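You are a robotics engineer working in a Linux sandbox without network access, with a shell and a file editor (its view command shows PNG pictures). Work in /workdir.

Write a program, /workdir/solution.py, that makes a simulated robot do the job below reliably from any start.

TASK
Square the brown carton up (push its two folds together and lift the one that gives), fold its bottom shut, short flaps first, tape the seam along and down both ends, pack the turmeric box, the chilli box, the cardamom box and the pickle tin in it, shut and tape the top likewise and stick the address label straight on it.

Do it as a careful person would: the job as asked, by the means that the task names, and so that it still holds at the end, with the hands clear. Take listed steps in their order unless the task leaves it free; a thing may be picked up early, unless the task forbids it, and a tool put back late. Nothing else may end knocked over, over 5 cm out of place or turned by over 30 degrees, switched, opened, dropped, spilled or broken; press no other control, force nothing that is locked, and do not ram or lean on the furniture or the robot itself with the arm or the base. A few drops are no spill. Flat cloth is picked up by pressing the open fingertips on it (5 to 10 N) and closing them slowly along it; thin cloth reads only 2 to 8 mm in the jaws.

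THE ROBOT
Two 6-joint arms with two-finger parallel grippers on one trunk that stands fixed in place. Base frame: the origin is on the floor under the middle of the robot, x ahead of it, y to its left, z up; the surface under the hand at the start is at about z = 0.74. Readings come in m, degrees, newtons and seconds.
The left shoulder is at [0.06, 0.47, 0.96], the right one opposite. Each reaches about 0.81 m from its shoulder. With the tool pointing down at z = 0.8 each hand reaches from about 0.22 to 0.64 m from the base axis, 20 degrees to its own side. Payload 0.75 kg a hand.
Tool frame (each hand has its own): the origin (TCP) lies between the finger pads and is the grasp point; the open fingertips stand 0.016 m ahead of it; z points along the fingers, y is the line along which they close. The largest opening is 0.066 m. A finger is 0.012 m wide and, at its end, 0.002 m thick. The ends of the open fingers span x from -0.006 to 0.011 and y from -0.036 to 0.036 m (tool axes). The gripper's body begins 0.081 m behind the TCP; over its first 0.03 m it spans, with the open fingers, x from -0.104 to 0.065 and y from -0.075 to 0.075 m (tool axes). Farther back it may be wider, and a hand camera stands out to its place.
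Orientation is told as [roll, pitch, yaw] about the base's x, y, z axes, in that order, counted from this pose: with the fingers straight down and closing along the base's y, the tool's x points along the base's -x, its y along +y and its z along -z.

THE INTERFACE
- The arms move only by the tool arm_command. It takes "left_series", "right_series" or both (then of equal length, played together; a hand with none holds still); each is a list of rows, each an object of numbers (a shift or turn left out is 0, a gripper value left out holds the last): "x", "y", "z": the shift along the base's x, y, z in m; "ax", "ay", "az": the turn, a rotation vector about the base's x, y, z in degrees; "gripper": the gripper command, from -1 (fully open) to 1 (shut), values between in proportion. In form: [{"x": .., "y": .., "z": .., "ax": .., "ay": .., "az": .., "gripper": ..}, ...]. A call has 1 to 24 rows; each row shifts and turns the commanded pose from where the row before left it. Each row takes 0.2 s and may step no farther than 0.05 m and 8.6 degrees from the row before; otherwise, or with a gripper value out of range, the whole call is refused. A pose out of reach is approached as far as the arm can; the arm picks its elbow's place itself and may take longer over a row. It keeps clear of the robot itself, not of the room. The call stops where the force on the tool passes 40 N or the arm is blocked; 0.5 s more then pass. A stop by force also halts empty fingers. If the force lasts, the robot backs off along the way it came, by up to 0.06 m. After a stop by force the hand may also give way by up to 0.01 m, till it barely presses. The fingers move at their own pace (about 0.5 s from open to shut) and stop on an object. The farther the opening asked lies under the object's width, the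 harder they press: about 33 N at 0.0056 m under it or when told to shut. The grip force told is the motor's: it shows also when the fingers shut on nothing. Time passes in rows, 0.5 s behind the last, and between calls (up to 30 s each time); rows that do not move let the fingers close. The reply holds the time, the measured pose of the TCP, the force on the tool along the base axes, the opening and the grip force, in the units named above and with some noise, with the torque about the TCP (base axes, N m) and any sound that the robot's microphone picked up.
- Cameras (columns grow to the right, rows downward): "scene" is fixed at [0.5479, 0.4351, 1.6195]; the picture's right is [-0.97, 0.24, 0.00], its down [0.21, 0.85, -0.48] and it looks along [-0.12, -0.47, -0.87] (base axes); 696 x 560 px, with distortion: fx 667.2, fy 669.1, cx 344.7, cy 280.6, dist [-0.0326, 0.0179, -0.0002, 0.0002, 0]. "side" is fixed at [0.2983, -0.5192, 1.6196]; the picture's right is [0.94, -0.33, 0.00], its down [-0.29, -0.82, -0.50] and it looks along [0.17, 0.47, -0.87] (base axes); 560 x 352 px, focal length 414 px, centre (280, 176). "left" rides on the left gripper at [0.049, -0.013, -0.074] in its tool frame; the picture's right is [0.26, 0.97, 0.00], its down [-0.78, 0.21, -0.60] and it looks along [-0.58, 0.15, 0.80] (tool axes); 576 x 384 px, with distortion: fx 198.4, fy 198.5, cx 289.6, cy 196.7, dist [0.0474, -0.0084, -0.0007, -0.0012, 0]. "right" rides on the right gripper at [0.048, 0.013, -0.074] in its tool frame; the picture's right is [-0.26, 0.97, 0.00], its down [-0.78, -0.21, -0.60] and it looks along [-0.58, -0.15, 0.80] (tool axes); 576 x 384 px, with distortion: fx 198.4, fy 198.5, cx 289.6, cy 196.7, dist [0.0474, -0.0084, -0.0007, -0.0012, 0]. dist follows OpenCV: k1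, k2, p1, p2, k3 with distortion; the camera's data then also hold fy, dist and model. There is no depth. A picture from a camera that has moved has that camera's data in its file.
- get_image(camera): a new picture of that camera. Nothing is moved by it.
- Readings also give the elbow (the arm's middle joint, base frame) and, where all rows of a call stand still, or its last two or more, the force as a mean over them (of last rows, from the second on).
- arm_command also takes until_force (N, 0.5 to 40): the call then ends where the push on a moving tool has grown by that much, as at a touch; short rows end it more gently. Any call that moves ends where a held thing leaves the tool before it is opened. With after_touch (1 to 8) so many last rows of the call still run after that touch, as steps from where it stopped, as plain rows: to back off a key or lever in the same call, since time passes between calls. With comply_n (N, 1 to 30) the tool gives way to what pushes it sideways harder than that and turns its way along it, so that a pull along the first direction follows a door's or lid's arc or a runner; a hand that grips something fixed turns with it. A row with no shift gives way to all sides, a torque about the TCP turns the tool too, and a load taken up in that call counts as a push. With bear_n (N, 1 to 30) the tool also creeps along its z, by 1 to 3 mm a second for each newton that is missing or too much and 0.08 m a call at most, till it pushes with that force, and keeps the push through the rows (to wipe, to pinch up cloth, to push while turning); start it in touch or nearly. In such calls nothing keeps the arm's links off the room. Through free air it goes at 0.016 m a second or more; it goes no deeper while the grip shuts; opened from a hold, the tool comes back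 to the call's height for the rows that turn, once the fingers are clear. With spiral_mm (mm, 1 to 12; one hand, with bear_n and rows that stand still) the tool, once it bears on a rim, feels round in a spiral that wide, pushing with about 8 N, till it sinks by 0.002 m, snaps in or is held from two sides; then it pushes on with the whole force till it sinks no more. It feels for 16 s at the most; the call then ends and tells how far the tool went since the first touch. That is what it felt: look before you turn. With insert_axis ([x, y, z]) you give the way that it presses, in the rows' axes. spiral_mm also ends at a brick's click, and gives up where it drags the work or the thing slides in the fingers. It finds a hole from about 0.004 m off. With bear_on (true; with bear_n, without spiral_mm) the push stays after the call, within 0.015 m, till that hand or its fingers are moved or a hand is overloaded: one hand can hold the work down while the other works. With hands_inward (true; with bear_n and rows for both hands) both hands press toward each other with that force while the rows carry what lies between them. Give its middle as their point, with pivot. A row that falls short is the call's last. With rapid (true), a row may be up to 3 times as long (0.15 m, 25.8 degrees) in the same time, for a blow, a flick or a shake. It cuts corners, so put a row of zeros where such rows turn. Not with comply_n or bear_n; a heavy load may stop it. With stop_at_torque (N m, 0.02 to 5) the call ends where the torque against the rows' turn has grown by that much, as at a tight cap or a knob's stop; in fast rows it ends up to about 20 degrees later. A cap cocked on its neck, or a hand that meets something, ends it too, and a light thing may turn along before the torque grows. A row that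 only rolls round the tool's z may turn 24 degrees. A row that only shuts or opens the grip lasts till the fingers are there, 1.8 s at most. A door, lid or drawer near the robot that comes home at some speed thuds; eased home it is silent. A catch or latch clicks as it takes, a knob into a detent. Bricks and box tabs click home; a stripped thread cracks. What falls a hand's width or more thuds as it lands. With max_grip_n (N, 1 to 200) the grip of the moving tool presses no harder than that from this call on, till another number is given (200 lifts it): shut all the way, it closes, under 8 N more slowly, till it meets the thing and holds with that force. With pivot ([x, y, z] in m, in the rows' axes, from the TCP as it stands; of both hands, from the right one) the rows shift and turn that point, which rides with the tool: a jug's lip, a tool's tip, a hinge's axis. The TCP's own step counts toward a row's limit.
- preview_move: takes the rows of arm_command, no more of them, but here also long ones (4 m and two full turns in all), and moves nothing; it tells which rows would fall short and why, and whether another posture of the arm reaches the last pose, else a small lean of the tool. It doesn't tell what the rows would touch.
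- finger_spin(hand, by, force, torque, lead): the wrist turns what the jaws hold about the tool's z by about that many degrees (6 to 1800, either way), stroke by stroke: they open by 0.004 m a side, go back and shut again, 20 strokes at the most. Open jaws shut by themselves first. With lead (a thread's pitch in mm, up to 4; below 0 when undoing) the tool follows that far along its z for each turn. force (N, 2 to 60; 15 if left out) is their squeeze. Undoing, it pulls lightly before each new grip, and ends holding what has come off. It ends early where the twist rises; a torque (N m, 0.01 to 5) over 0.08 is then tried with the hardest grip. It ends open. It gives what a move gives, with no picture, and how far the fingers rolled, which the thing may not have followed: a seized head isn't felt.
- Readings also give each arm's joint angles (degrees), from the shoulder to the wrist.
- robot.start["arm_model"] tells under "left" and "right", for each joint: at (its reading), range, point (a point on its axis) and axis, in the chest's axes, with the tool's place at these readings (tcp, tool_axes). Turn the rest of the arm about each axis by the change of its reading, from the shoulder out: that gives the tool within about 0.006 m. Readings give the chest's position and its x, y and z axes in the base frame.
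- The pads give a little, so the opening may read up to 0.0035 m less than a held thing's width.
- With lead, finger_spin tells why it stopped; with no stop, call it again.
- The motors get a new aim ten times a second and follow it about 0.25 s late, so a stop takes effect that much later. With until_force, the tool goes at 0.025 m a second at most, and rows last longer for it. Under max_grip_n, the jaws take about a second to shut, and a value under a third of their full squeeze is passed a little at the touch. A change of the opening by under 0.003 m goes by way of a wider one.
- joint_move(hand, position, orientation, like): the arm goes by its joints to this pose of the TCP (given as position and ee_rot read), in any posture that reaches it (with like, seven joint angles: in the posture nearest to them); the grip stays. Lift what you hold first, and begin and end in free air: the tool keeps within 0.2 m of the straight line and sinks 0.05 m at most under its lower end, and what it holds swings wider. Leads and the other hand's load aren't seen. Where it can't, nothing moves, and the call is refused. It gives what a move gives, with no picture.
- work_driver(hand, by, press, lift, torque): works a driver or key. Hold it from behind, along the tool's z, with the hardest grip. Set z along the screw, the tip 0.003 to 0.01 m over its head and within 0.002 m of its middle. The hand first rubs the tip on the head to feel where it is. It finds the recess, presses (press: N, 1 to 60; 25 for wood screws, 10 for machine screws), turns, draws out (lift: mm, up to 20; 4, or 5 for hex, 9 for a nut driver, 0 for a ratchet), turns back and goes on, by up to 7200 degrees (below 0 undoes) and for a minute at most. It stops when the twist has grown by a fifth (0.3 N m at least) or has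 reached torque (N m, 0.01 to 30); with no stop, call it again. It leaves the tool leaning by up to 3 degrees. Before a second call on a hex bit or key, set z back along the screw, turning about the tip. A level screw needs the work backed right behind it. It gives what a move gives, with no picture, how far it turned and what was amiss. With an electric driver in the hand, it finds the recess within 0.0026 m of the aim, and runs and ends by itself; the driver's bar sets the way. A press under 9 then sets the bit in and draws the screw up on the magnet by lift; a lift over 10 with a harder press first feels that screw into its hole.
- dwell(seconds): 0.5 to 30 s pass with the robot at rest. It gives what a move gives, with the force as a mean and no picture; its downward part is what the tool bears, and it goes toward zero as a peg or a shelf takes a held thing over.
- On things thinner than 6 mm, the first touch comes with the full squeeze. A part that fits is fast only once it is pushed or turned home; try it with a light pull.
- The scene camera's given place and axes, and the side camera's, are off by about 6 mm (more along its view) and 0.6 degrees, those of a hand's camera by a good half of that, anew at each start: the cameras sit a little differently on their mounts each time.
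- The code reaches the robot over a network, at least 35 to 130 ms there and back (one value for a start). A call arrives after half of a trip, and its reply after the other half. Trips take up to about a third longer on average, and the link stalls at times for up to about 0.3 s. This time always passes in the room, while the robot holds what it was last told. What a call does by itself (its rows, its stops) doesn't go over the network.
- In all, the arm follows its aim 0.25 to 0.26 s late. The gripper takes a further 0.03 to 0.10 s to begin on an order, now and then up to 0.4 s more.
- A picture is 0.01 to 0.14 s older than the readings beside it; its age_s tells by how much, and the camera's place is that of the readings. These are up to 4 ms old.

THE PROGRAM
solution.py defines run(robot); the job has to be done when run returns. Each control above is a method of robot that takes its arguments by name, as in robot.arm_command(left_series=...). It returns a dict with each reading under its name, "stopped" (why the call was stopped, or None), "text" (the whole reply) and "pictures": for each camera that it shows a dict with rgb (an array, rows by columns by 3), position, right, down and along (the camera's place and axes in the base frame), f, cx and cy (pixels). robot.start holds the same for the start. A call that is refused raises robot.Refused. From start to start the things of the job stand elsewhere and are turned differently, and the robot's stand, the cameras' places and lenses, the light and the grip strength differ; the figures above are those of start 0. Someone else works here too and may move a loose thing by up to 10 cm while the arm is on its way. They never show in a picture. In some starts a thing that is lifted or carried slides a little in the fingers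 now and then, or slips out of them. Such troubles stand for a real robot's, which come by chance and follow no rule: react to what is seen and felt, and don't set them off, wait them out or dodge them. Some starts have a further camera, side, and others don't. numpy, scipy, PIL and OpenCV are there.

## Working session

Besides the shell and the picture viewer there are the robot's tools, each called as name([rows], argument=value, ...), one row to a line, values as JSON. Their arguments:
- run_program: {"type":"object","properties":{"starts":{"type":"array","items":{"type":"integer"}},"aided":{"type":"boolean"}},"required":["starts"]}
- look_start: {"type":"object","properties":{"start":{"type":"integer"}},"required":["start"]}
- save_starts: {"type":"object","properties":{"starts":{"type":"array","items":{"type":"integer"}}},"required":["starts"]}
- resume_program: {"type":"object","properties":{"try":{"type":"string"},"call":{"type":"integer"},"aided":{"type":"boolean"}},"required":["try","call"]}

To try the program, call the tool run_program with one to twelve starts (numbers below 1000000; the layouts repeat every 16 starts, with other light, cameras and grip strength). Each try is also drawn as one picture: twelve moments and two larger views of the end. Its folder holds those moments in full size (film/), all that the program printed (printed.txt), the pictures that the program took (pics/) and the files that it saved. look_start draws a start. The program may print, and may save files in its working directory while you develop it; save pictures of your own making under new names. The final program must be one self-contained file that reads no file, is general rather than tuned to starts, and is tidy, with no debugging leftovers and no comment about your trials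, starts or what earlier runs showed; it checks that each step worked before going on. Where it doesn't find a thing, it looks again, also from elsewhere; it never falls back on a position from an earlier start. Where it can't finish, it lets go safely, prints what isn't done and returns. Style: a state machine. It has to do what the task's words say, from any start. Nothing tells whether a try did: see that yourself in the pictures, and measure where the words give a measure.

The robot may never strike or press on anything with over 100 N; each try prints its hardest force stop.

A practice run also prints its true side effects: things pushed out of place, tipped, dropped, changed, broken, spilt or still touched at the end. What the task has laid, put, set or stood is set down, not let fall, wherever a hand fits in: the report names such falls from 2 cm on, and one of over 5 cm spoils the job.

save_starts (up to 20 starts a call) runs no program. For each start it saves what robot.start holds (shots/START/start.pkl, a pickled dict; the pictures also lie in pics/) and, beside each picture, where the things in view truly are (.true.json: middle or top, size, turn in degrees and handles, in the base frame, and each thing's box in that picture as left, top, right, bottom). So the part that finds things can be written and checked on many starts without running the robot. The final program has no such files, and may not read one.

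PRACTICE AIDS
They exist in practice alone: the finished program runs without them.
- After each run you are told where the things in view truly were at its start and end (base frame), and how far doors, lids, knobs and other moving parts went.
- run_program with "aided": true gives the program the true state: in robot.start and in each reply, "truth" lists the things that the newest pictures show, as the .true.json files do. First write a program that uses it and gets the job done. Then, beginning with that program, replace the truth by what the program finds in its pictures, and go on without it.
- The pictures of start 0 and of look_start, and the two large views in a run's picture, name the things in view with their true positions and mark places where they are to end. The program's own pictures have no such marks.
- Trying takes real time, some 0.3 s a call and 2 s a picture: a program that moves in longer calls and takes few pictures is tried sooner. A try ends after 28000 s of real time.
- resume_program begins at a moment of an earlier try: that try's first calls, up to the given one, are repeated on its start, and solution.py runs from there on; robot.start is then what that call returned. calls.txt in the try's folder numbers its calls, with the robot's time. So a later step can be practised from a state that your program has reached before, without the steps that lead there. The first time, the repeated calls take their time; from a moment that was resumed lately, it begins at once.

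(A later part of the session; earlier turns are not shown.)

```bash
cd /workdir; cat src/70_states.py
```

```text
# ---------------------------------------------------------------- the states

class Job(GoodsWork, CartonWork, TapeWork, LabelWork):
    """The state machine: each state does one step, checks it and gives the next state."""
    STEPS = ("square the carton", "shut and tape the bottom", "pack the goods", "shut and tape the top",
             "stick the label on straight")

    def __init__(self, robot):
        super().__init__(robot)
        self.done = 0  # of the steps
        self.grip = self.gun_home = None
        self.tape_push = 6.5
        self.stuck = set()  # goods for which no other place was found

    def find_things(self):
        self.survey()
        return self.make_room

    def make_room(self):
        site, in_the_way = self.squaring_site()
        movable = [good for good in in_the_way if good.name not in self.stuck]
        if movable:
            if not self.park(movable, self.goods_keep_out(site)):
                self.stuck.update(good.name for good in movable)
        elif site is not self.carton:
            self.body.rest(self.left)
            self.drag_flat(site)
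        else:
            return self.square_up
        return self.make_room

    def square_up(self):
        corner = self.carton.corner
        if corner < 9:
            self.open_flat()
        else:
            self.reach_both(lambda arm: [[self.at_folds(self.carton.corner, 0.018, gap)[arm is self.right]
                                          for gap in (0.03, 0)]])
        self.bend_square(40 if corner < 9 else corner)
        return self.judge_opening

    def judge_opening(self):
        c = self.carton
        if c.corner < 9:
            self.things["carton"] = Flat(c.x, c.y, c.yaw, c.table)
            return self.make_room
        return self.stand if c.corner > 54 else self.square_up

    def stand(self):
        self.stand_up()
        return self.place_carton

    def place_carton(self):
        c, place = self.carton, self.work_place
        self.done = max(self.done, 1)
        if norm(c.foot - place.foot) < 0.016 and abs(c.yaw - place.yaw) < 5 and abs(c.corner - 90.5) < 3:
            return self.shut
        self.shift_carton(place)
        return self.place_carton

    def shut(self):
        if self.carton.flaps[2:].max() < 20:
            self.fold_short_flaps()
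        self.fold_long_flaps()
        return self.tape

    def hold_shut(self):
        self.bring_back(self.work_place)
        self.body.rest(self.right)
        way = self.reach_one("carton", self.left, lambda: [[self.holding.shifted(UP * up).pushing(NONE) for up in (0.05, 0)]])
        self.body.move(left=[way[1], self.holding], step=0.008)
        return self.tape

    def tape(self):
        self.take_gun()
        jaws = self.see_gun_in_hand()
        droop = np.degrees(np.arcsin(jaws.axes[2, 0]))
        if abs(droop) > 16:
            print("The tape gun has turned in the jaws.")
            self.put_gun_back(droop)
            return self.tape
        self.draw_tape(jaws, self.tape_push)
        self.put_gun_back()
        return self.check_tape

    def check_tape(self):
        self.bring_back(self.work_place)
        gaps = self.tape_gaps()
        if gaps:
            print("No tape on %s." % " and ".join(gaps))
            self.tape_push = 8.5
            return self.hold_shut
        self.done += 1
        return self.label if self.carton.upright else self.turn

    def turn(self):
        self.bring_back(self.work_place)
        self.turn_over()
        self.body.rest(self.left)
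        return self.pack

    def pack(self):
        """The two large boxes go to the left end, the other two goods to the middle."""
        goods, count = sorted(self.goods, key=lambda good: good.y), len(GOODS) - len(self.goods)
        if not goods:
            self.done = 3
            return self.place_carton
        if self.bring_back(self.packing_place):
            return self.pack
        due = [good for good in goods if good.size.max() > 0.08 and count < 2] or goods
        hold, along = (Hold(28, behind=0.015), 0.057) if count < 2 else (Hold(10), -0.012)
        turned = next(filter(None, (self.packing_grip(good, hold) for good in due)), None)
        if turned:
            self.body.rest(self.left)
            if self.lift_good(self.right, turned, hold):
                self.put_inside(along, (-1) ** count)
        elif not self.hand_over(due, hold):
            keep_out = np.array([(self.carton.x - 0.03, 0.03, self.table.height, 0.05)]), due[0].boxes()
            if not self.park([good for good in goods if good is not due[0] and self.in_the_way(good, keep_out, 0.028)],
                             keep_out):
                raise Trouble("the %s cannot be taken" % due[0].name)
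        return self.pack

    def label(self):
        if not self.left.held:
            self.bring_back(self.work_place)
            self.take_label()
        askew = self.stick_label(self.grip)
        if askew is not None and askew < 8:
            self.done = 5
        self.body.rest(self.right)
        return None

    def let_go(self, keep=()):
        """Put down what the hands hold, and take them clear."""
        body = self.body
        body.take(body.robot.dwell(seconds=0.5))
        for arm in self.arms if self.right.held else self.arms[::-1]:
            held = arm.held
            if isinstance(held, Thing) and arm.width < 0.012:
                self.things[getattr(held, "name", "gun")] = replace(held, x=arm.hand.place[0], y=arm.hand.place[1])
            elif isinstance(held, Gun):
                away = unit((arm.now.place - self.carton.foot) * vec(1, 1, 0)) * 0.03
                body.rest(self.left)
                body.retreat(arm, [arm.by(away), arm.by(away + UP * 0.1)], [arm.by(UP * 0.1)])
                self.put_gun_back()
            elif isinstance(held, Good):
                body.retreat(arm, [arm.by(UP * 0.2)], [arm.by(UP * 0.1)])
                self.put_down(arm, held)
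            if held not in keep:
                arm.hold(None)
                arm.point = FINGERTIP
                body.move_one(arm, Goal(arm.goal.place, None, min(arm.width + 0.02, WIDE)), may_stop=True)
            if np.abs(arm.aim - body.REST).max() > 10:
                body.retreat(arm, [arm.back(0.07)], [arm.back(0.03)])
        body.rest(*self.arms)

    def recover(self):
        """Come clear, see how things stand, and go on from there."""
        self.let_go(keep=("label",))
        if not self.things:
            return self.find_things
        lost, c = self.look_round(), self.carton
        if "carton" in lost:
            raise Trouble("the carton was not found")
        if isinstance(c, Flat):
            return self.judge_opening
        for good in self.goods:
            if c.upright and c.patch()[1].distance(good.foot + UP * 0.02) < 0:
                del self.things[good.name]
        if self.done == 2:
            return self.pack if c.upright else self.turn
        if self.done == 4:
            return self.label
        return self.check_tape if c.taped else self.place_carton


def run(robot):
    job, visits = Job(robot), Counter()
    state = job.find_things
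    while state:
        visits[state] += 1
        if visits[state] > (20 if state in (job.make_room, job.pack) else 12 if state == job.recover else 8):
            break
        try:
            state = state()
        except (Trouble, robot.Refused) as trouble:
            print("Trouble in %s: %s." % (state.__name__, trouble))
            state = job.recover
    if state:
        try:
            job.let_go()
        except (Trouble, robot.Refused) as trouble:
            print("The hands are not clear: %s." % trouble)
    print("Not done: %s." % "; ".join(job.STEPS[job.done:]) if job.done < len(job.STEPS) else "The job is done.")
```

```bash
cd /workdir; cat src/50_bench.py; sed -n 1,135p src/60_job.py
```

```text
# ---------------------------------------------------------------- the bench

class Bench:
    """The robot, what it knows of the things before it, and how it keeps that up to date."""
    # Pairs of postures, left and right, that look at the table with the joints turned far apart.
    TOUR = np.array([((70, -13, 142, -86, 29, -69), (34, -1, 122, 37, 33, 46)),
                     ((75, 13, 116, -65, 50, -76), (-41, -31, 162, 71, 49, 138)),
                     ((76, 22, 102, -65, 45, -83), (-64, 10, 143, 57, 89, 89)),
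                     ((7, 19, 106, 63, 62, -137), (-49, 17, 126, 60, 91, 84)),
                     ((39, 47, 46, 2, 91, -32), (66, -1, 126, -51, 56, -7)),
                     ((61, 11, 99, -2, 32, 13), (65, -4, 123, -48, 44, -105)),
                     ((-4, 21, 115, 77, 71, 100), (30, 31, 65, -8, 91, -79)),
                     ((-6, 22, 96, 66, 86, 80), (-20, 24, 93, 45, 92, -85))], float)
    # Such pairs that pass over the standing carton.
    HIGH_TOUR = np.array([((40, 0, 80, 0, 112, 0), (-10, 0, 78, 0, 112, 0)),
                          ((20, 22, 55, 0, 108, -70), (32, 0, 78, 0, 114, 0)),
                          ((62, 24, 50, 0, 112, 60), (12, 22, 52, 0, 110, -75))], float)

    def __init__(self, robot):
        self.body = Body(robot, self.obstacles)
        self.left, self.right = self.arms = self.body.arms
        self.eyes = Eyes(self.body)
        self.table = Table(TABLE, 0.2, 0.6)
        self.things = {}
        self.missed = None  # the thing that a close look did not show

    @property
    def carton(self):
        return self.things["carton"]

    @property
    def goods(self):
        """Those that lie on the table."""
        return [thing for name, thing in self.things.items() if name in GOODS]

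    def obstacles(self, *but):
        """Boxes round the robot's platform, the table and the things on it."""
        boxes = [PLATFORM]
        if "table" not in but:
            boxes.append(Box(vec(0.8, 0, self.table.height - 0.1), np.eye(3), vec(0.6, 1.2, 0.1)))
        return boxes + [box for name, thing in self.things.items() if name not in but for box in thing.boxes()]

    def tour(self, stops):
        """Views from all round; the hands have to be high."""
        rest = Body.REST, Body.REST
        self.body.swing_both(*rest)
        views = self.eyes.look(*self.arms)
        for number, postures in enumerate(stops):
            self.body.swing_both(*postures)
            views += self.eyes.look(*self.arms, fixed=number % 3 == 2)
        self.body.swing_both(*rest)
        return views + self.eyes.look()

    def survey(self):
        """Find all things and, by the flat carton and them, the true places of the hands and cameras."""
        eyes, views = self.eyes, self.tour(self.TOUR)
        eyes.balance(views, eyes.grid(((0.34, 0.6), (-0.7, 0.35)), TABLE))
        things, _ = eyes.calibrate(eyes.guesses(Flat(0, 0, 0, TABLE), views)[:1], views, (0.06, 0.04, 0.02, 0.01, 0.005))
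        nowhere = 0, 0, 0, things[0].table
        wanted = {"feeder": Feeder(*nowhere), "gun": Gun(*nowhere), **{name: Good(*nowhere, name) for name in GOODS}}
        missing = []
        for name, thing in wanted.items():
            thing, found = eyes.search(thing, views, [box for other in things for box in other.boxes()])
            things.append(thing)
            missing += [] if found.sure else [name]
        things, _ = eyes.calibrate(things, views, (0.006, 0.004, 0.003))
        for arm in self.arms:
            self.body.start_afresh(arm)
        missing += [] if eyes.refine(things[0], views, (0.003,))[1].support > 0.8 else ["carton"]
        if missing:
            raise Trouble("the %s was not found" % missing[-1])
        self.things = dict(zip(["carton", *wanted], things))
        self.table = eyes.find_table(things, views)

    def search(self, thing, views):
        """Search the views for a thing; a good may lie behind the carton, but not in any other thing."""
        good = isinstance(thing, Good)
        for view in views:
            view.screens = self.carton.boxes() if good else ()
        return self.eyes.search(thing, views, self.obstacles(thing.name, "table", "carton") if good else ())

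    def update(self, name, views):
        """Find a thing anew in the views; gives how far it has moved, or None if they do not show it."""
        thing = self.things[name]
        seen, found = self.search(thing, views)
        return thing.become(seen) if found.sure else None

    def see(self, name, *arms):
        """Look for a thing from these hands and the fixed cameras; gives how far it has moved.

        One that does not show from here even after a look round has found it is taken to lie as found.
        """
        moved = self.update(name, self.eyes.look(*(arms or self.arms)))
        if name == self.missed:
            self.missed = None
        elif moved is None:
            self.missed = name
            raise Trouble("the %s is not in sight" % name)
        return moved or 0.0

    def look_round(self):
        """Find all things anew, in whatever form they now have; gives the names of those that do not show."""
        views, lost = self.tour(self.HIGH_TOUR), []
        for name, thing in self.things.items():
            seen, found = max((self.search(form, views) for form in thing.forms()),
                              key=lambda pair: pair[1].merit * pair[1].support)
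            if found.sure:
                self.things[name] = seen
            else:
                lost.append(name)
        if self.missed in lost:
            self.missed = None
        return lost

    def reach(self, name, plans, **options):
        """Take hands to the start of the best path that their plans offer for a thing, following it if it has moved."""
        for _ in range(3):
            paths = {arm: self.body.approach(arm, plan(), name, **options) for arm, plan in plans.items()}
            moved = self.see(name, *(() if name == "carton" else plans))
            if moved < 0.0015:
                return paths
            if moved < 0.015:
                return {arm: self.body.approach(arm, plan(), name, **options) for arm, plan in plans.items()}
        raise Trouble("the %s does not stay in place" % name)

    def reach_one(self, name, arm, plan, **options):
        return self.reach(name, {arm: plan}, **options)[arm]

    def reach_both(self, plan):
        """As `reach`, for both hands at the carton; gives pairs of goals."""
        return list(zip(*self.reach("carton", {arm: partial(plan, arm) for arm in self.arms}).values()))

    def move_both(self, pairs, **options):
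        self.body.move(*map(list, zip(*pairs)), **options)


# ---------------------------------------------------------------- the goods

class GoodsWork(Bench):
    """Picking the goods up and putting them down."""
    HOLDS = [Hold(tilt, aside, roll) for tilt in (0, 20, 38) for aside in (0, -12, 12, -22, 22) for roll in (0, 180)]

    @staticmethod
    def way_down(good, hold):
        """From where the hand's camera sees a good, over it, to the grip."""
        grip = good.grasp(hold)
        return [good.grasp(hold, 0.035, WIDE).shifted(-grip.axes[:, 2] * 0.035), good.grasp(hold, 0.035), grip]

    @staticmethod
    def wrist_down(q):
        return q[4] > 0

    def room_at(self, arm, good, hold):
        first, _, grip = self.way_down(good, hold)
        beyond = grip.shifted(unit(grip.place - arm.shoulder) * 0.005 - UP * 0.003)
        if not any(map(self.wrist_down, arm.postures(beyond))):
            return -1
        return arm.room_along([first, grip], self.obstacles(good.name, "table"), fitting=self.wrist_down)

    def lift_good(self, arm, turned, hold):
        """Pick up a good, turned as given, where it is seen to lie; False if it no longer lies about there."""
        body, good = self.body, self.things[turned.name]
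        good.become(turned)
        body.approach(arm, [self.way_down(good, hold)], good.name, self.wrist_down)
        if self.see(good.name, arm) > 0.012:
            return False
        _, above, grip = self.way_down(good, hold)
        body.move_one(arm, above, step=0.015)
        body.correct(arm)
        body.move_one(arm, grip, step=0.008)
        body.move_one(arm, Goal(opening=0))
        if abs(arm.width - good.size[1]) > 0.007:
            raise Trouble("the %s is not in the jaws" % good.name)
        hand = arm.hand
        arm.hold(self.things.pop(good.name), 1.2, np.c_[(good.balls()[:, :3] - hand.place) @ hand.axes, np.full(3, 0.022)])
        self.grip = hold
        body.move_one(arm, good.grasp(hold, 0.065), step=0.02)
        return True

    def put_down(self, arm, spot):
        body = self.body
        body.approach(arm, [[spot.grasp(self.grip, 0.05), spot.grasp(self.grip)]], spot.name, self.wrist_down)
        body.move_one(arm, spot.grasp(self.grip, -0.002), step=0.012)
        arm.hold(None)
        self.things[spot.name] = spot
        body.move_one(arm, Goal(opening=WIDE))
        body.move_one(arm, spot.grasp(self.grip, 0.065), step=0.02)

    def free_spots(self, good):
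        """Places on the table for a good, each with the room round it."""
        boxes, table = self.obstacles(good.name, "table"), self.table
        for x in np.arange(table.near + 0.05, 0.57, 0.02):
            for y in np.arange(table.left - 0.045, -0.06, -0.02):
                for yaw in [good.yaw] + [bearing(vec(x, y, 0) - arm.shoulder) for arm in self.arms]:
                    spot = replace(good, x=x, y=y, yaw=yaw)
                    room = clearance(spot.balls(), boxes)
                    if room > 0.016:
                        yield room, spot

    def grips(self, arm, good):
        """The ways to take a good, each with its room; best first."""
        found = [(min(self.room_at(arm, turned, hold), 0.015) - (hold.tilt + 3 * abs(hold.aside)) / 1e4, turned, hold)
                 for turned in good.turns() for hold in self.HOLDS if not (good.round and hold.aside)]
        return sorted((grip for grip in found if grip[0] > -0.014), key=lambda grip: -grip[0])[:10]

    def relocate(self, good, spots):
        """Take a good to the first of the spots that a hand can take it to; False if there is none."""
        for arm, other in (self.arms, self.arms[::-1]):
            for _, turned, hold in self.grips(arm, good):
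                ends = (end for spot in spots for end in sorted(spot.turns(), key=lambda s: abs(wrap(s.yaw - turned.yaw)))[:2])
                end = next((end for end in ends if self.room_at(arm, end, hold) > 0.008), None)
                if end:
                    self.body.rest(other)
                    if self.lift_good(arm, turned, hold):
                        self.put_down(arm, end)
                    return True
        return False

    @staticmethod
    def in_the_way(good, keep_out, margin):
        balls, boxes = keep_out
        return min(clearance(balls, good.boxes()), clearance(good.balls(), boxes)) < margin

    def park(self, goods, keep_out):
        """Put one of the goods where it is not in the way, or else nearer to the left hand."""
        for good in sorted(goods, key=lambda g: -g.y):
            spots = [spot for _, spot in sorted(self.free_spots(good),
                                                key=lambda pair: norm(pair[1].foot - good.foot) / 8 - min(pair[0], 0.035))]
            for margin in (0.028, 0.018):
                if self.relocate(good, [spot for spot in spots if not self.in_the_way(spot, keep_out, margin)][:120]):
                    return True
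            reach = min(norm(good.foot - self.left.shoulder) - 0.05, 0.66)
            if self.relocate(good, [spot for spot in spots if norm(spot.foot - self.left.shoulder) < reach][:120]):
                return True
        return False

    def packing_grip(self, good, hold):
        """The good, turned as the right hand best takes it for packing; None where it cannot."""
        room, turned = max(((min(self.room_at(self.right, turned, hold), 0.02) - abs(wrap(turned.yaw - 65)) / 1e5, turned)
                            for turned in good.turns()), key=lambda grip: grip[0])
        return turned if room > 0.006 else None

    def hand_over(self, goods, hold):
        """Put one of the goods where the right hand can take it."""
        handy = vec(self.carton.x - 0.03, 0.03, self.table.height)
        for good in goods:
            spots = sorted(self.free_spots(good), key=lambda pair: norm(pair[1].foot - handy) - min(pair[0], 0.05))
            if self.relocate(good, [spot for _, spot in spots[:150] if self.room_at(self.right, spot, hold) > 0.014]):
                return True
        return False

    def put_inside(self, along, side):
        """Set the good in the right hand on the carton's floor, beside its near or far wall."""
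        body, arm, c, good = self.body, self.right, self.carton, self.right.held

        def inside(short, out, lift):
            axes = turn(-c.along * 24 * side) @ leaning(c.along, self.grip.tilt)
            return Goal(c.at(along - short, out * side, good.grip_height + 0.008 - c.DEPTH + lift) + axes @ FINGERTIP, axes)
        self.reach_one("carton", arm, lambda: [[inside(0.015, 0.029, up) for up in (0.2, 0)]], fitting=self.wrist_down)
        body.move(right=inside(0.015, 0.029, 0.13), step=0.025)
        body.correct(arm)
        body.move(right=[inside(0.015, 0.029, 0.055), inside(0.015, 0.038, 0.04), inside(0.015, 0.038, 0.01),
                         inside(0, 0.038, 0.006), inside(0, 0.038, 0)], step=0.01)
        if arm.width < 0.02:
            raise Trouble("the %s has slipped out" % good.name)
        if arm.now.place[2] > arm.goal.place[2] + 0.02:
            raise Trouble("the %s does not go down" % good.name)
        arm.hold(None)
        body.move(right=Goal(opening=min(good.size[1] + 0.012, WIDE)))
        body.move(right=[inside(0.008, 0.034, 0.04), inside(0.012, 0.034, 0.2)], step=0.02)
```

```bash
cd /workdir; cat src/20_arms.py
```

```text
# ---------------------------------------------------------------- arms

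WIDE = 0.066
FINGERTIP = vec(0.002, 0, 0.016)
PLATFORM = Box(vec(0, 0, 0.6), np.eye(3), vec(0.17, 0.7, 0.23))


class Goal(namedtuple("Goal", "place axes opening push", defaults=(None, None, None, NONE))):
    """Where an arm's working point is to go and the force it is to exert there; what is left out stays as it is."""

    def shifted(self, shift):
        return self._replace(place=self.place + shift)

    def pushing(self, force):
        return self._replace(push=force)


class Arm:
    """Kinematics of one arm, and what it was last told.

    True joint angles are the readings plus `offset`. Moves are planned in true
    angles and sent as the poses that the robot would read there.
    """
    ELBOW, FOREARM, HAND = vec(0.05955, 0, 0.3), 0.3, 0.1997
    LOW = vec(-170, -99, 33, -169, -100, -169)
    HIGH = vec(170, 65, 165, 169, 121, 169)
    OFFSET_SPREAD = vec(1.3, 0.6, 0.6, 2.7, 2.7, 2.7)
    FRICTION = vec(0.15, 0.85, 0.45, 0.05, 0.15, 0.15)  # how far each joint trails its aim
    STIFFNESS = np.radians(vec(50, 250, 227, 78, 60, 12))  # N m per degree

    def __init__(self, name):
        self.name = name
        self.sign = 1 if name == "right" else -1
        self.shoulder = vec(0.06, -0.47 * self.sign, 0.96)
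        self.offset = np.zeros(6)
        self.trailing = np.zeros(6)
        self.point, self.push = FINGERTIP, NONE
        self.reading = self.width = self.aim = self.told = None
        self.hold(None)

    def hold(self, thing, weight=0.0, balls=()):
        """Note what the hand holds, with balls round it in tool axes."""
        self.held, self.weight, self.load = thing, weight, np.reshape(balls, (-1, 4))

    def chain(self, q):
        """Elbow, wrist, TCP and tool axes."""
        upper = about_z(self.sign * q[0]) @ about_y(q[1])
        fore = upper @ about_y(q[2])
        axes = fore @ about_z(self.sign * q[3]) @ about_y(q[4]) @ about_z(self.sign * q[5])
        elbow = self.shoulder + upper @ self.ELBOW
        wrist = elbow + fore[:, 2] * self.FOREARM
        return elbow, wrist, wrist + axes[:, 2] * self.HAND, axes

    def pose(self, q):
        _, _, tcp, axes = self.chain(q)
        return Goal(tcp + axes @ self.point, axes)

    def postures(self, goal):
        """The joint angles, within their limits, that reach the goal."""
        wrist = goal.place - goal.axes @ (self.point + UP * self.HAND) - self.shoulder
        upper = norm(self.ELBOW)
        crook = np.degrees(np.arctan2(self.ELBOW[0], self.ELBOW[2]))
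        c = (wrist @ wrist - upper ** 2 - self.FOREARM ** 2) / (2 * upper * self.FOREARM)
        if abs(c) > 1:
            return []
        bend = np.degrees(np.arccos(c))
        lift = np.degrees(np.arctan2(norm(wrist[:2]), wrist[2])
                          - np.arctan2(self.FOREARM * sin(bend), upper + self.FOREARM * c))
        m = (about_z(bearing(wrist)) @ about_y(lift + bend)).T @ goal.axes
        pitch = np.degrees(np.arccos(np.clip(m[2, 2], -1, 1)))
        found = [vec(self.sign * bearing(wrist), lift - crook, bend + crook, self.sign * bearing(s * m[:, 2]),
                     s * pitch, self.sign * bearing(s * vec(-m[2, 0], m[2, 1]))) for s in (1, -1)]
        return [q for q in found if np.all((q - self.offset > self.LOW) & (q - self.offset < self.HIGH))]

    def follow(self, q, goal):
        """The posture for a goal near the pose at q, or None."""
        found = [p for p in self.postures(goal) if np.abs(p - q).max() < 60]
        return found[0] if found else None

    def balls(self, q, opening):
        """Balls round the fingers, hand, load and forearm."""
        elbow, wrist, tcp, axes = self.chain(q)
        hand = np.vstack([hand_balls(opening), self.load])
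        hand[:, :3] = tcp + hand[:, :3] @ axes.T
        return np.vstack([hand, np.c_[np.linspace(wrist, elbow, 7), np.full(7, 0.035)]])

    def room_along(self, path, boxes, bend=18, fitting=np.any):
        """The least gap to the boxes at the path's goals, in the best posture; -1 where it is out of reach."""
        def room(q):
            gaps = []
            for goal in path:
                q = self.follow(q, goal)
                if q is None or abs(q[4]) < bend:
                    return -1
                gaps.append(clearance(self.balls(q, path[0].opening or WIDE), boxes))
            return min(gaps)
        return max(map(room, filter(fitting, self.postures(path[0]))), default=-1)

    def first_possible(self, paths, boxes=()):
        """The first of the paths that the arm can follow from where it is, clear of any boxes.

        The robot keeps off its platform by the angles that it reads, so there those count too.
        """
        def clear(q):
            return (clearance(self.balls(q, self.width), boxes) > 0.004
                    and clearance(self.balls(q - self.offset, self.width), [PLATFORM]) > 0.011)
        for path in paths:
            rows = plan_lines({self: path}, {self: self.aim})
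            if rows and (not boxes or all(clear(row[self][0]) for row in rows)):
                return path
        raise Trouble("the %s arm does not reach" % self.name)

    def strain(self, q):
        """How far the joints yield to the push and to the load's weight."""
        def work(angles):
            _, _, tcp, axes = self.chain(angles)
            return (tcp + axes @ self.point) @ self.push + (tcp + axes @ self.point * 0.4)[2] * self.weight
        return np.degrees([work(q + d) - work(q - d) for d in np.eye(6) / 2]) / self.STIFFNESS

    @property
    def goal(self):
        return self.pose(self.aim)._replace(push=self.push)

    @property
    def hand(self):
        return Frame(*self.chain(self.reading + self.offset)[2:])

    @property
    def now(self):
        return self.pose(self.reading + self.offset)

    def by(self, shift, opening=None):
        return Goal(self.goal.place + shift, None, opening)

    def back(self, distance, opening=None):
        return self.by(-self.goal.axes[:, 2] * distance, opening)

    def settle(self):
        """Take the readings as what the arm is being told; right only where it presses on nothing."""
        self.push = NONE
        self.told = self.chain(self.reading + self.FRICTION * self.trailing + self.strain(self.reading))[2:]

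    def row(self, q, opening, push=NONE):
        """The row of arm_command that takes the arm on to the true angles q."""
        before = self.aim + self.strain(self.aim)
        self.aim, self.push = q, push
        q = q + self.strain(q)
        self.trailing = np.clip(self.trailing + (q - before) / 0.15, -1, 1)
        tcp, axes = self.chain(q - self.offset + self.FRICTION * self.trailing)[2:]
        shift, twist = tcp - self.told[0], rotvec(axes @ self.told[1].T)
        shift *= 0.0499 / max(0.0499, norm(shift))
        twist *= 8.55 / max(8.55, norm(twist))
        self.told = self.told[0] + shift, turn(twist) @ self.told[1]
        row = dict(zip(("x", "y", "z", "ax", "ay", "az"), map(float, np.r_[shift, twist])))
        if opening is not None:
            row["gripper"] = float(np.clip(1 - 2 * opening / WIDE, -1, 1))
        return row


def hand_balls(opening):
    half = opening / 2
    side = [(x, half + r, z, r) for z, r, xs in ((0.012, 0.003, (-0.003, 0.008)), (-0.005, 0.004, (-0.008, 0.01)),
                                                 (-0.025, 0.007, (-0.011, 0.012)), (-0.05, 0.011, (-0.017, 0.017)))
            for x in xs] + [(0, 0.058, -0.095, 0.017), (0, 0.03, -0.095, 0.022)]
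    middle = [(0.054, 0.013, -0.087, 0.012), (0.054, -0.013, -0.087, 0.012), (-0.081, 0, -0.105, 0.027),
              (-0.045, 0, -0.12, 0.02), (0, 0, -0.115, 0.033), (0, 0, -0.155, 0.033)]
    return np.array(side + [(x, -y, z, r) for x, y, z, r in side] + middle)


def between(start, end, part):
    return Goal(start.place + (end.place - start.place) * part,
                turn(rotvec(end.axes @ start.axes.T) * part) @ start.axes, end.opening,
                start.push + (end.push - start.push) * part)


def completed(goal, before):
    if goal.place is None:
        goal = goal._replace(place=before.place, push=before.push)
    return goal._replace(axes=before.axes) if goal.axes is None else goal


def carried(goal, middle, *stages):
    """The goals of a hand on a thing that makes each (shift, turn about its middle) in turn."""
    path = [goal]
    for shift, twist in stages:
        count = int(norm(twist) / 6) + 1
        part = turn(twist / count)
        for _ in range(count):
            place, axes, _, push = path[-1]
            path.append(Goal(middle + part @ (place - middle) + shift / count, part @ axes, None, part @ push))
            middle = middle + shift / count
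    return path[1:]


def plan_lines(paths, starts, step=0.035):
    """Rows of {arm: (angles, opening)} along straight lines through the goals, the arms in step.

    Gives None where a line leaves the arm's reach.
    """
    rows, q, pushes = [], dict(starts), {arm: arm.push for arm in paths}
    for k in range(max(map(len, paths.values()))):
        legs = {}
        for arm, path in paths.items():
            start = arm.pose(q[arm])._replace(push=pushes[arm])
            legs[arm] = start, completed(path[k] if k < len(path) else Goal(), start)
            pushes[arm] = legs[arm][1].push
        count = 1.0
        for arm, (start, end) in legs.items():
            length, angle = norm(end.place - start.place), norm(rotvec(end.axes @ start.axes.T))
            count = max(count, length / step, angle / 7, (length + np.radians(angle) * norm(arm.point)) / 0.04,
                        norm(end.push - start.push) / 3)
        done, stride = 0.0, 1 / np.ceil(count)
        while done < 1 - 1e-6:
            for share in (1, 1 / 2, 1 / 4, 1 / 8, 1 / 16):
                part = min(1.0, done + stride * share)
                new = {arm: arm.follow(q[arm], between(*legs[arm], part)) for arm in paths}
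                if all(p is not None and np.abs(p - q[arm]).max() < 12 for arm, p in new.items()):
                    break
            else:
                return None
            done, q = part, new
            rows.append({arm: (q[arm], *between(*legs[arm], part)[2:]) for arm in paths})
    return rows


def plan_swing(arm, postures):
    """Joint angles, row by row, straight from each posture to the next."""
    rows = []
    for start, end in zip(postures, postures[1:]):
        poses = [arm.chain(q)[2:] for q in np.linspace(start, end, 9)]
        pace = max(max(norm(b[0] - a[0]) / 0.042, norm(rotvec(b[1] @ a[1].T)) / 7.5) for a, b in zip(poses, poses[1:]))
        rows += list(np.linspace(start, end, int(max(8 * pace, np.abs(end - start).max() / 11)) + 2)[1:])
    return rows


class Body:
    """Both arms, moved through the robot's controls."""
    REST = vec(5, -35, 105, 0, 80, 0)

    def __init__(self, robot, obstacles):
        self.robot = robot
        self.obstacles = obstacles
        self.left, self.right = self.arms = Arm("left"), Arm("right")
        self.heard = ""
        self.take(robot.start)
        for arm in self.arms:
            self.start_afresh(arm)

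    def take(self, reply):
        for arm in self.arms:
            arm.reading = np.delete(np.asarray(reply[arm.name + "_joint angles"], float), 2)
            arm.width = reply[arm.name + "_gripper_width"]
        self.time = reply["t"]
        self.heard += str(reply.get("heard") or "")

    @staticmethod
    def start_afresh(arm):
        arm.settle()
        arm.aim = arm.reading + arm.offset

    def play(self, rows, **options):
        """Send planned rows; tells whether they ran to their end."""
        for first in range(0, len(rows), 24):
            part, began = rows[first:first + 24], self.time
            series = {arm.name + "_series": [arm.row(*row[arm]) for row in part] for arm in part[0]}
            reply = self.robot.arm_command(**series, **options)
            self.take(reply)
            if reply["stopped"] or self.time - began < 0.2 * len(part):
                for arm in part[0]:
                    self.start_afresh(arm)
                return False
        return True

    def move(self, left=None, right=None, step=0.035, may_stop=False, **options):
        """Go along straight lines through a goal, or a list of goals, for either hand."""
        paths = {arm: [path] if isinstance(path, Goal) else path
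                 for arm, path in zip(self.arms, (left, right)) if path is not None}
        rows = plan_lines(paths, {arm: arm.aim for arm in paths}, step)
        if rows is None:
            raise Trouble("a move leads out of reach")
        ended = self.play(rows, **options)
        if not ended and not may_stop:
            raise Trouble("a move was stopped")
        return ended

    def move_one(self, arm, path, **options):
        return self.move(**{arm.name: path}, **options)

    def retreat(self, arm, *paths):
        """Follow the first of these paths that is in reach, as far as it goes."""
        self.move_one(arm, arm.first_possible([*paths, [arm.by(NONE)]]), step=0.015, may_stop=True)

    def correct(self, *arms):
        """In free air, take out what the hands have come to rest beside their goals."""
        for _ in range(2):
            off = [arm for arm in arms if norm(arm.now.place - arm.goal.place) > 0.0025]
            for arm in arms:
                arm.settle()
            if not off:
                return
            goals = {arm.name: arm.goal for arm in off}
            for arm in off:
                self.start_afresh(arm)
            self.move(**goals)

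    def room(self, arm, q, opening):
        """How near the arm in this posture comes to things or to the other arm."""
        other = self.right if arm is self.left else self.left
        mine, theirs = arm.balls(q, opening), other.balls(other.aim, other.width)
        gaps = np.linalg.norm(mine[:, None, :3] - theirs[:, :3], axis=2) - mine[:, 3:] - theirs[:, 3]
        return min(clearance(mine, self.obstacles()), float(gaps.min()) - 0.015)

    def free_way(self, arm, end, opening):
        """Joint angles, row by row, of the shortest way to a posture that keeps clear, if need be back and up first."""
        def ways_out(q):
            place, axes = arm.pose(q)[:2]
            inwards, back = unit((arm.shoulder - place) * vec(1, 1, 0)), -axes[:, 2] * 0.06

            def moved(shift):
                near = (arm.follow(q, Goal(place + shift + inwards * nearer, axes)) for nearer in (0, 0.05, 0.1))
                return next((p for p in near if p is not None), q + vec(0, -110 * shift[2], 0, 0, 0, 0))
            return [[q], [q, moved(back)]] + [way for up in (0.06, 0.13, 0.22) for way in
                                              ([q, moved(UP * up)], [q, moved(back), moved(back + UP * up)])]

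        @lru_cache(maxsize=None)
        def spare_between(*postures):
            """The room beyond what is wanted, which is the more the farther the hand is from both ends."""
            spare = 1.0
            for q in plan_swing(arm, np.array(postures)):
                room = self.room(arm, q, opening) / (2 if abs(q[4]) < 14 else 1)
                wanted = min(0.04, *(there + norm(arm.pose(q).place - place) / 6 for place, there in ends))
                spare = min(spare, room - wanted if room > least else -1)
            return spare
        ends = [(arm.pose(q).place, self.room(arm, q, opening)) for q in (arm.aim, end)]
        least, best = min(0.01, *(there for _, there in ends)) - 0.005, (-1, None)
        ways = [out + middle + home[::-1] for out, middle, home in product(ways_out(arm.aim), ([], [self.REST]), ways_out(end))]
        for way in sorted(ways, key=lambda postures: np.linalg.norm(np.diff(postures, axis=0), axis=1).sum()):
            spare = min(spare_between(tuple(a), tuple(b)) for a, b in zip(way, way[1:]))
            if spare > best[0] + 0.002:
                best = spare, way
            if spare > -0.005:
                break
        if best[1] is None:
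            raise Trouble("no free way for the %s arm" % arm.name)
        return plan_swing(arm, best[1])

    def swing(self, arm, end, opening=None):
        """Go through free air to a posture."""
        way = self.free_way(arm, end, max(arm.width, opening or 0))
        bent = np.array([abs(q[4] - arm.offset[4]) > 14 for q in way])
        for rows in np.split(way, np.flatnonzero(np.diff(bent)) + 1):
            if abs(rows[0][4] - arm.offset[4]) <= 14:
                self.by_joints(arm, rows[-1])
            elif not self.play([{arm: (q, opening)} for q in rows]):
                raise Trouble("the %s arm was stopped on its way" % arm.name)
        arm.settle()

    def swing_both(self, *ends):
        """Take both arms at once, in an upward bow, to postures high over the table and each on its own side."""
        count = max(len(plan_swing(arm, [arm.aim, end])) for arm, end in zip(self.arms, ends))
        bow = vec(0, -min(count * 0.6, 12), 0, 0, 0, 0)
        rows = [{arm: (arm.aim + (end - arm.aim) * part + bow * sin(180 * part), None if arm.held else WIDE)
                 for arm, end in zip(self.arms, ends)} for part in np.linspace(0, 1, int(count * 1.2) + 2)[1:]]
        if not self.play(rows + rows[-1:]):
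            raise Trouble("an arm was stopped on its way")

    def by_joints(self, arm, q):
        """Go straight to a posture by the joints, as the wrist must where it is nearly stretched."""
        tcp, axes = arm.chain(q - arm.offset)[2:]
        told = Rotation.from_matrix(axes @ np.diag([-1.0, 1, -1])).as_euler("xyz", degrees=True)
        self.take(self.robot.joint_move(hand=arm.name, position=tcp.tolist(), orientation=told.tolist(),
                                        like=np.insert(q - arm.offset, 2, 0).tolist()))
        arm.aim, arm.told = q, (tcp, axes)

    def choose(self, arm, paths, touching, fitting=np.any):
        """The first path, with its starting posture, that keeps the wrist bent and meets nothing but `touching`.

        Failing that, the one that comes nearest to it; None if none can be followed.
        """
        best, boxes = None, self.obstacles(touching, "table")
        for path in paths:
            for q in sorted(filter(fitting, arm.postures(path[0])), key=lambda p: np.abs(p - arm.aim).sum()):
                postures = [row[arm][0] for row in plan_lines({arm: path}, {arm: q}) or ()]
                room = min((clearance(arm.balls(p, path[0].opening or arm.width), boxes) for p in postures), default=-1)
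                if room > -0.016:
                    lack = max(18 - min(abs(p[4]) for p in postures), 0) + max(0.004 - room, 0) * 3000
                    if not lack:
                        return path, q
                    if best is None or lack < best[0] - 1:
                        best = lack, path, q
        return best and best[1:]

    def approach(self, arm, paths, touching="carton", fitting=np.any):
        """Go through free air to the start of the best of these paths, and give that path."""
        chosen = self.choose(arm, paths, touching, fitting)
        if not chosen:
            raise Trouble("the %s arm has no way to the %s" % (arm.name, touching))
        path, q = chosen
        self.swing(arm, q, path[0].opening)
        self.correct(arm)
        return path

    def rest(self, *arms):
        for arm in arms:
            if np.abs(arm.aim - self.REST).max() > 10:
                self.swing(arm, self.REST)
```

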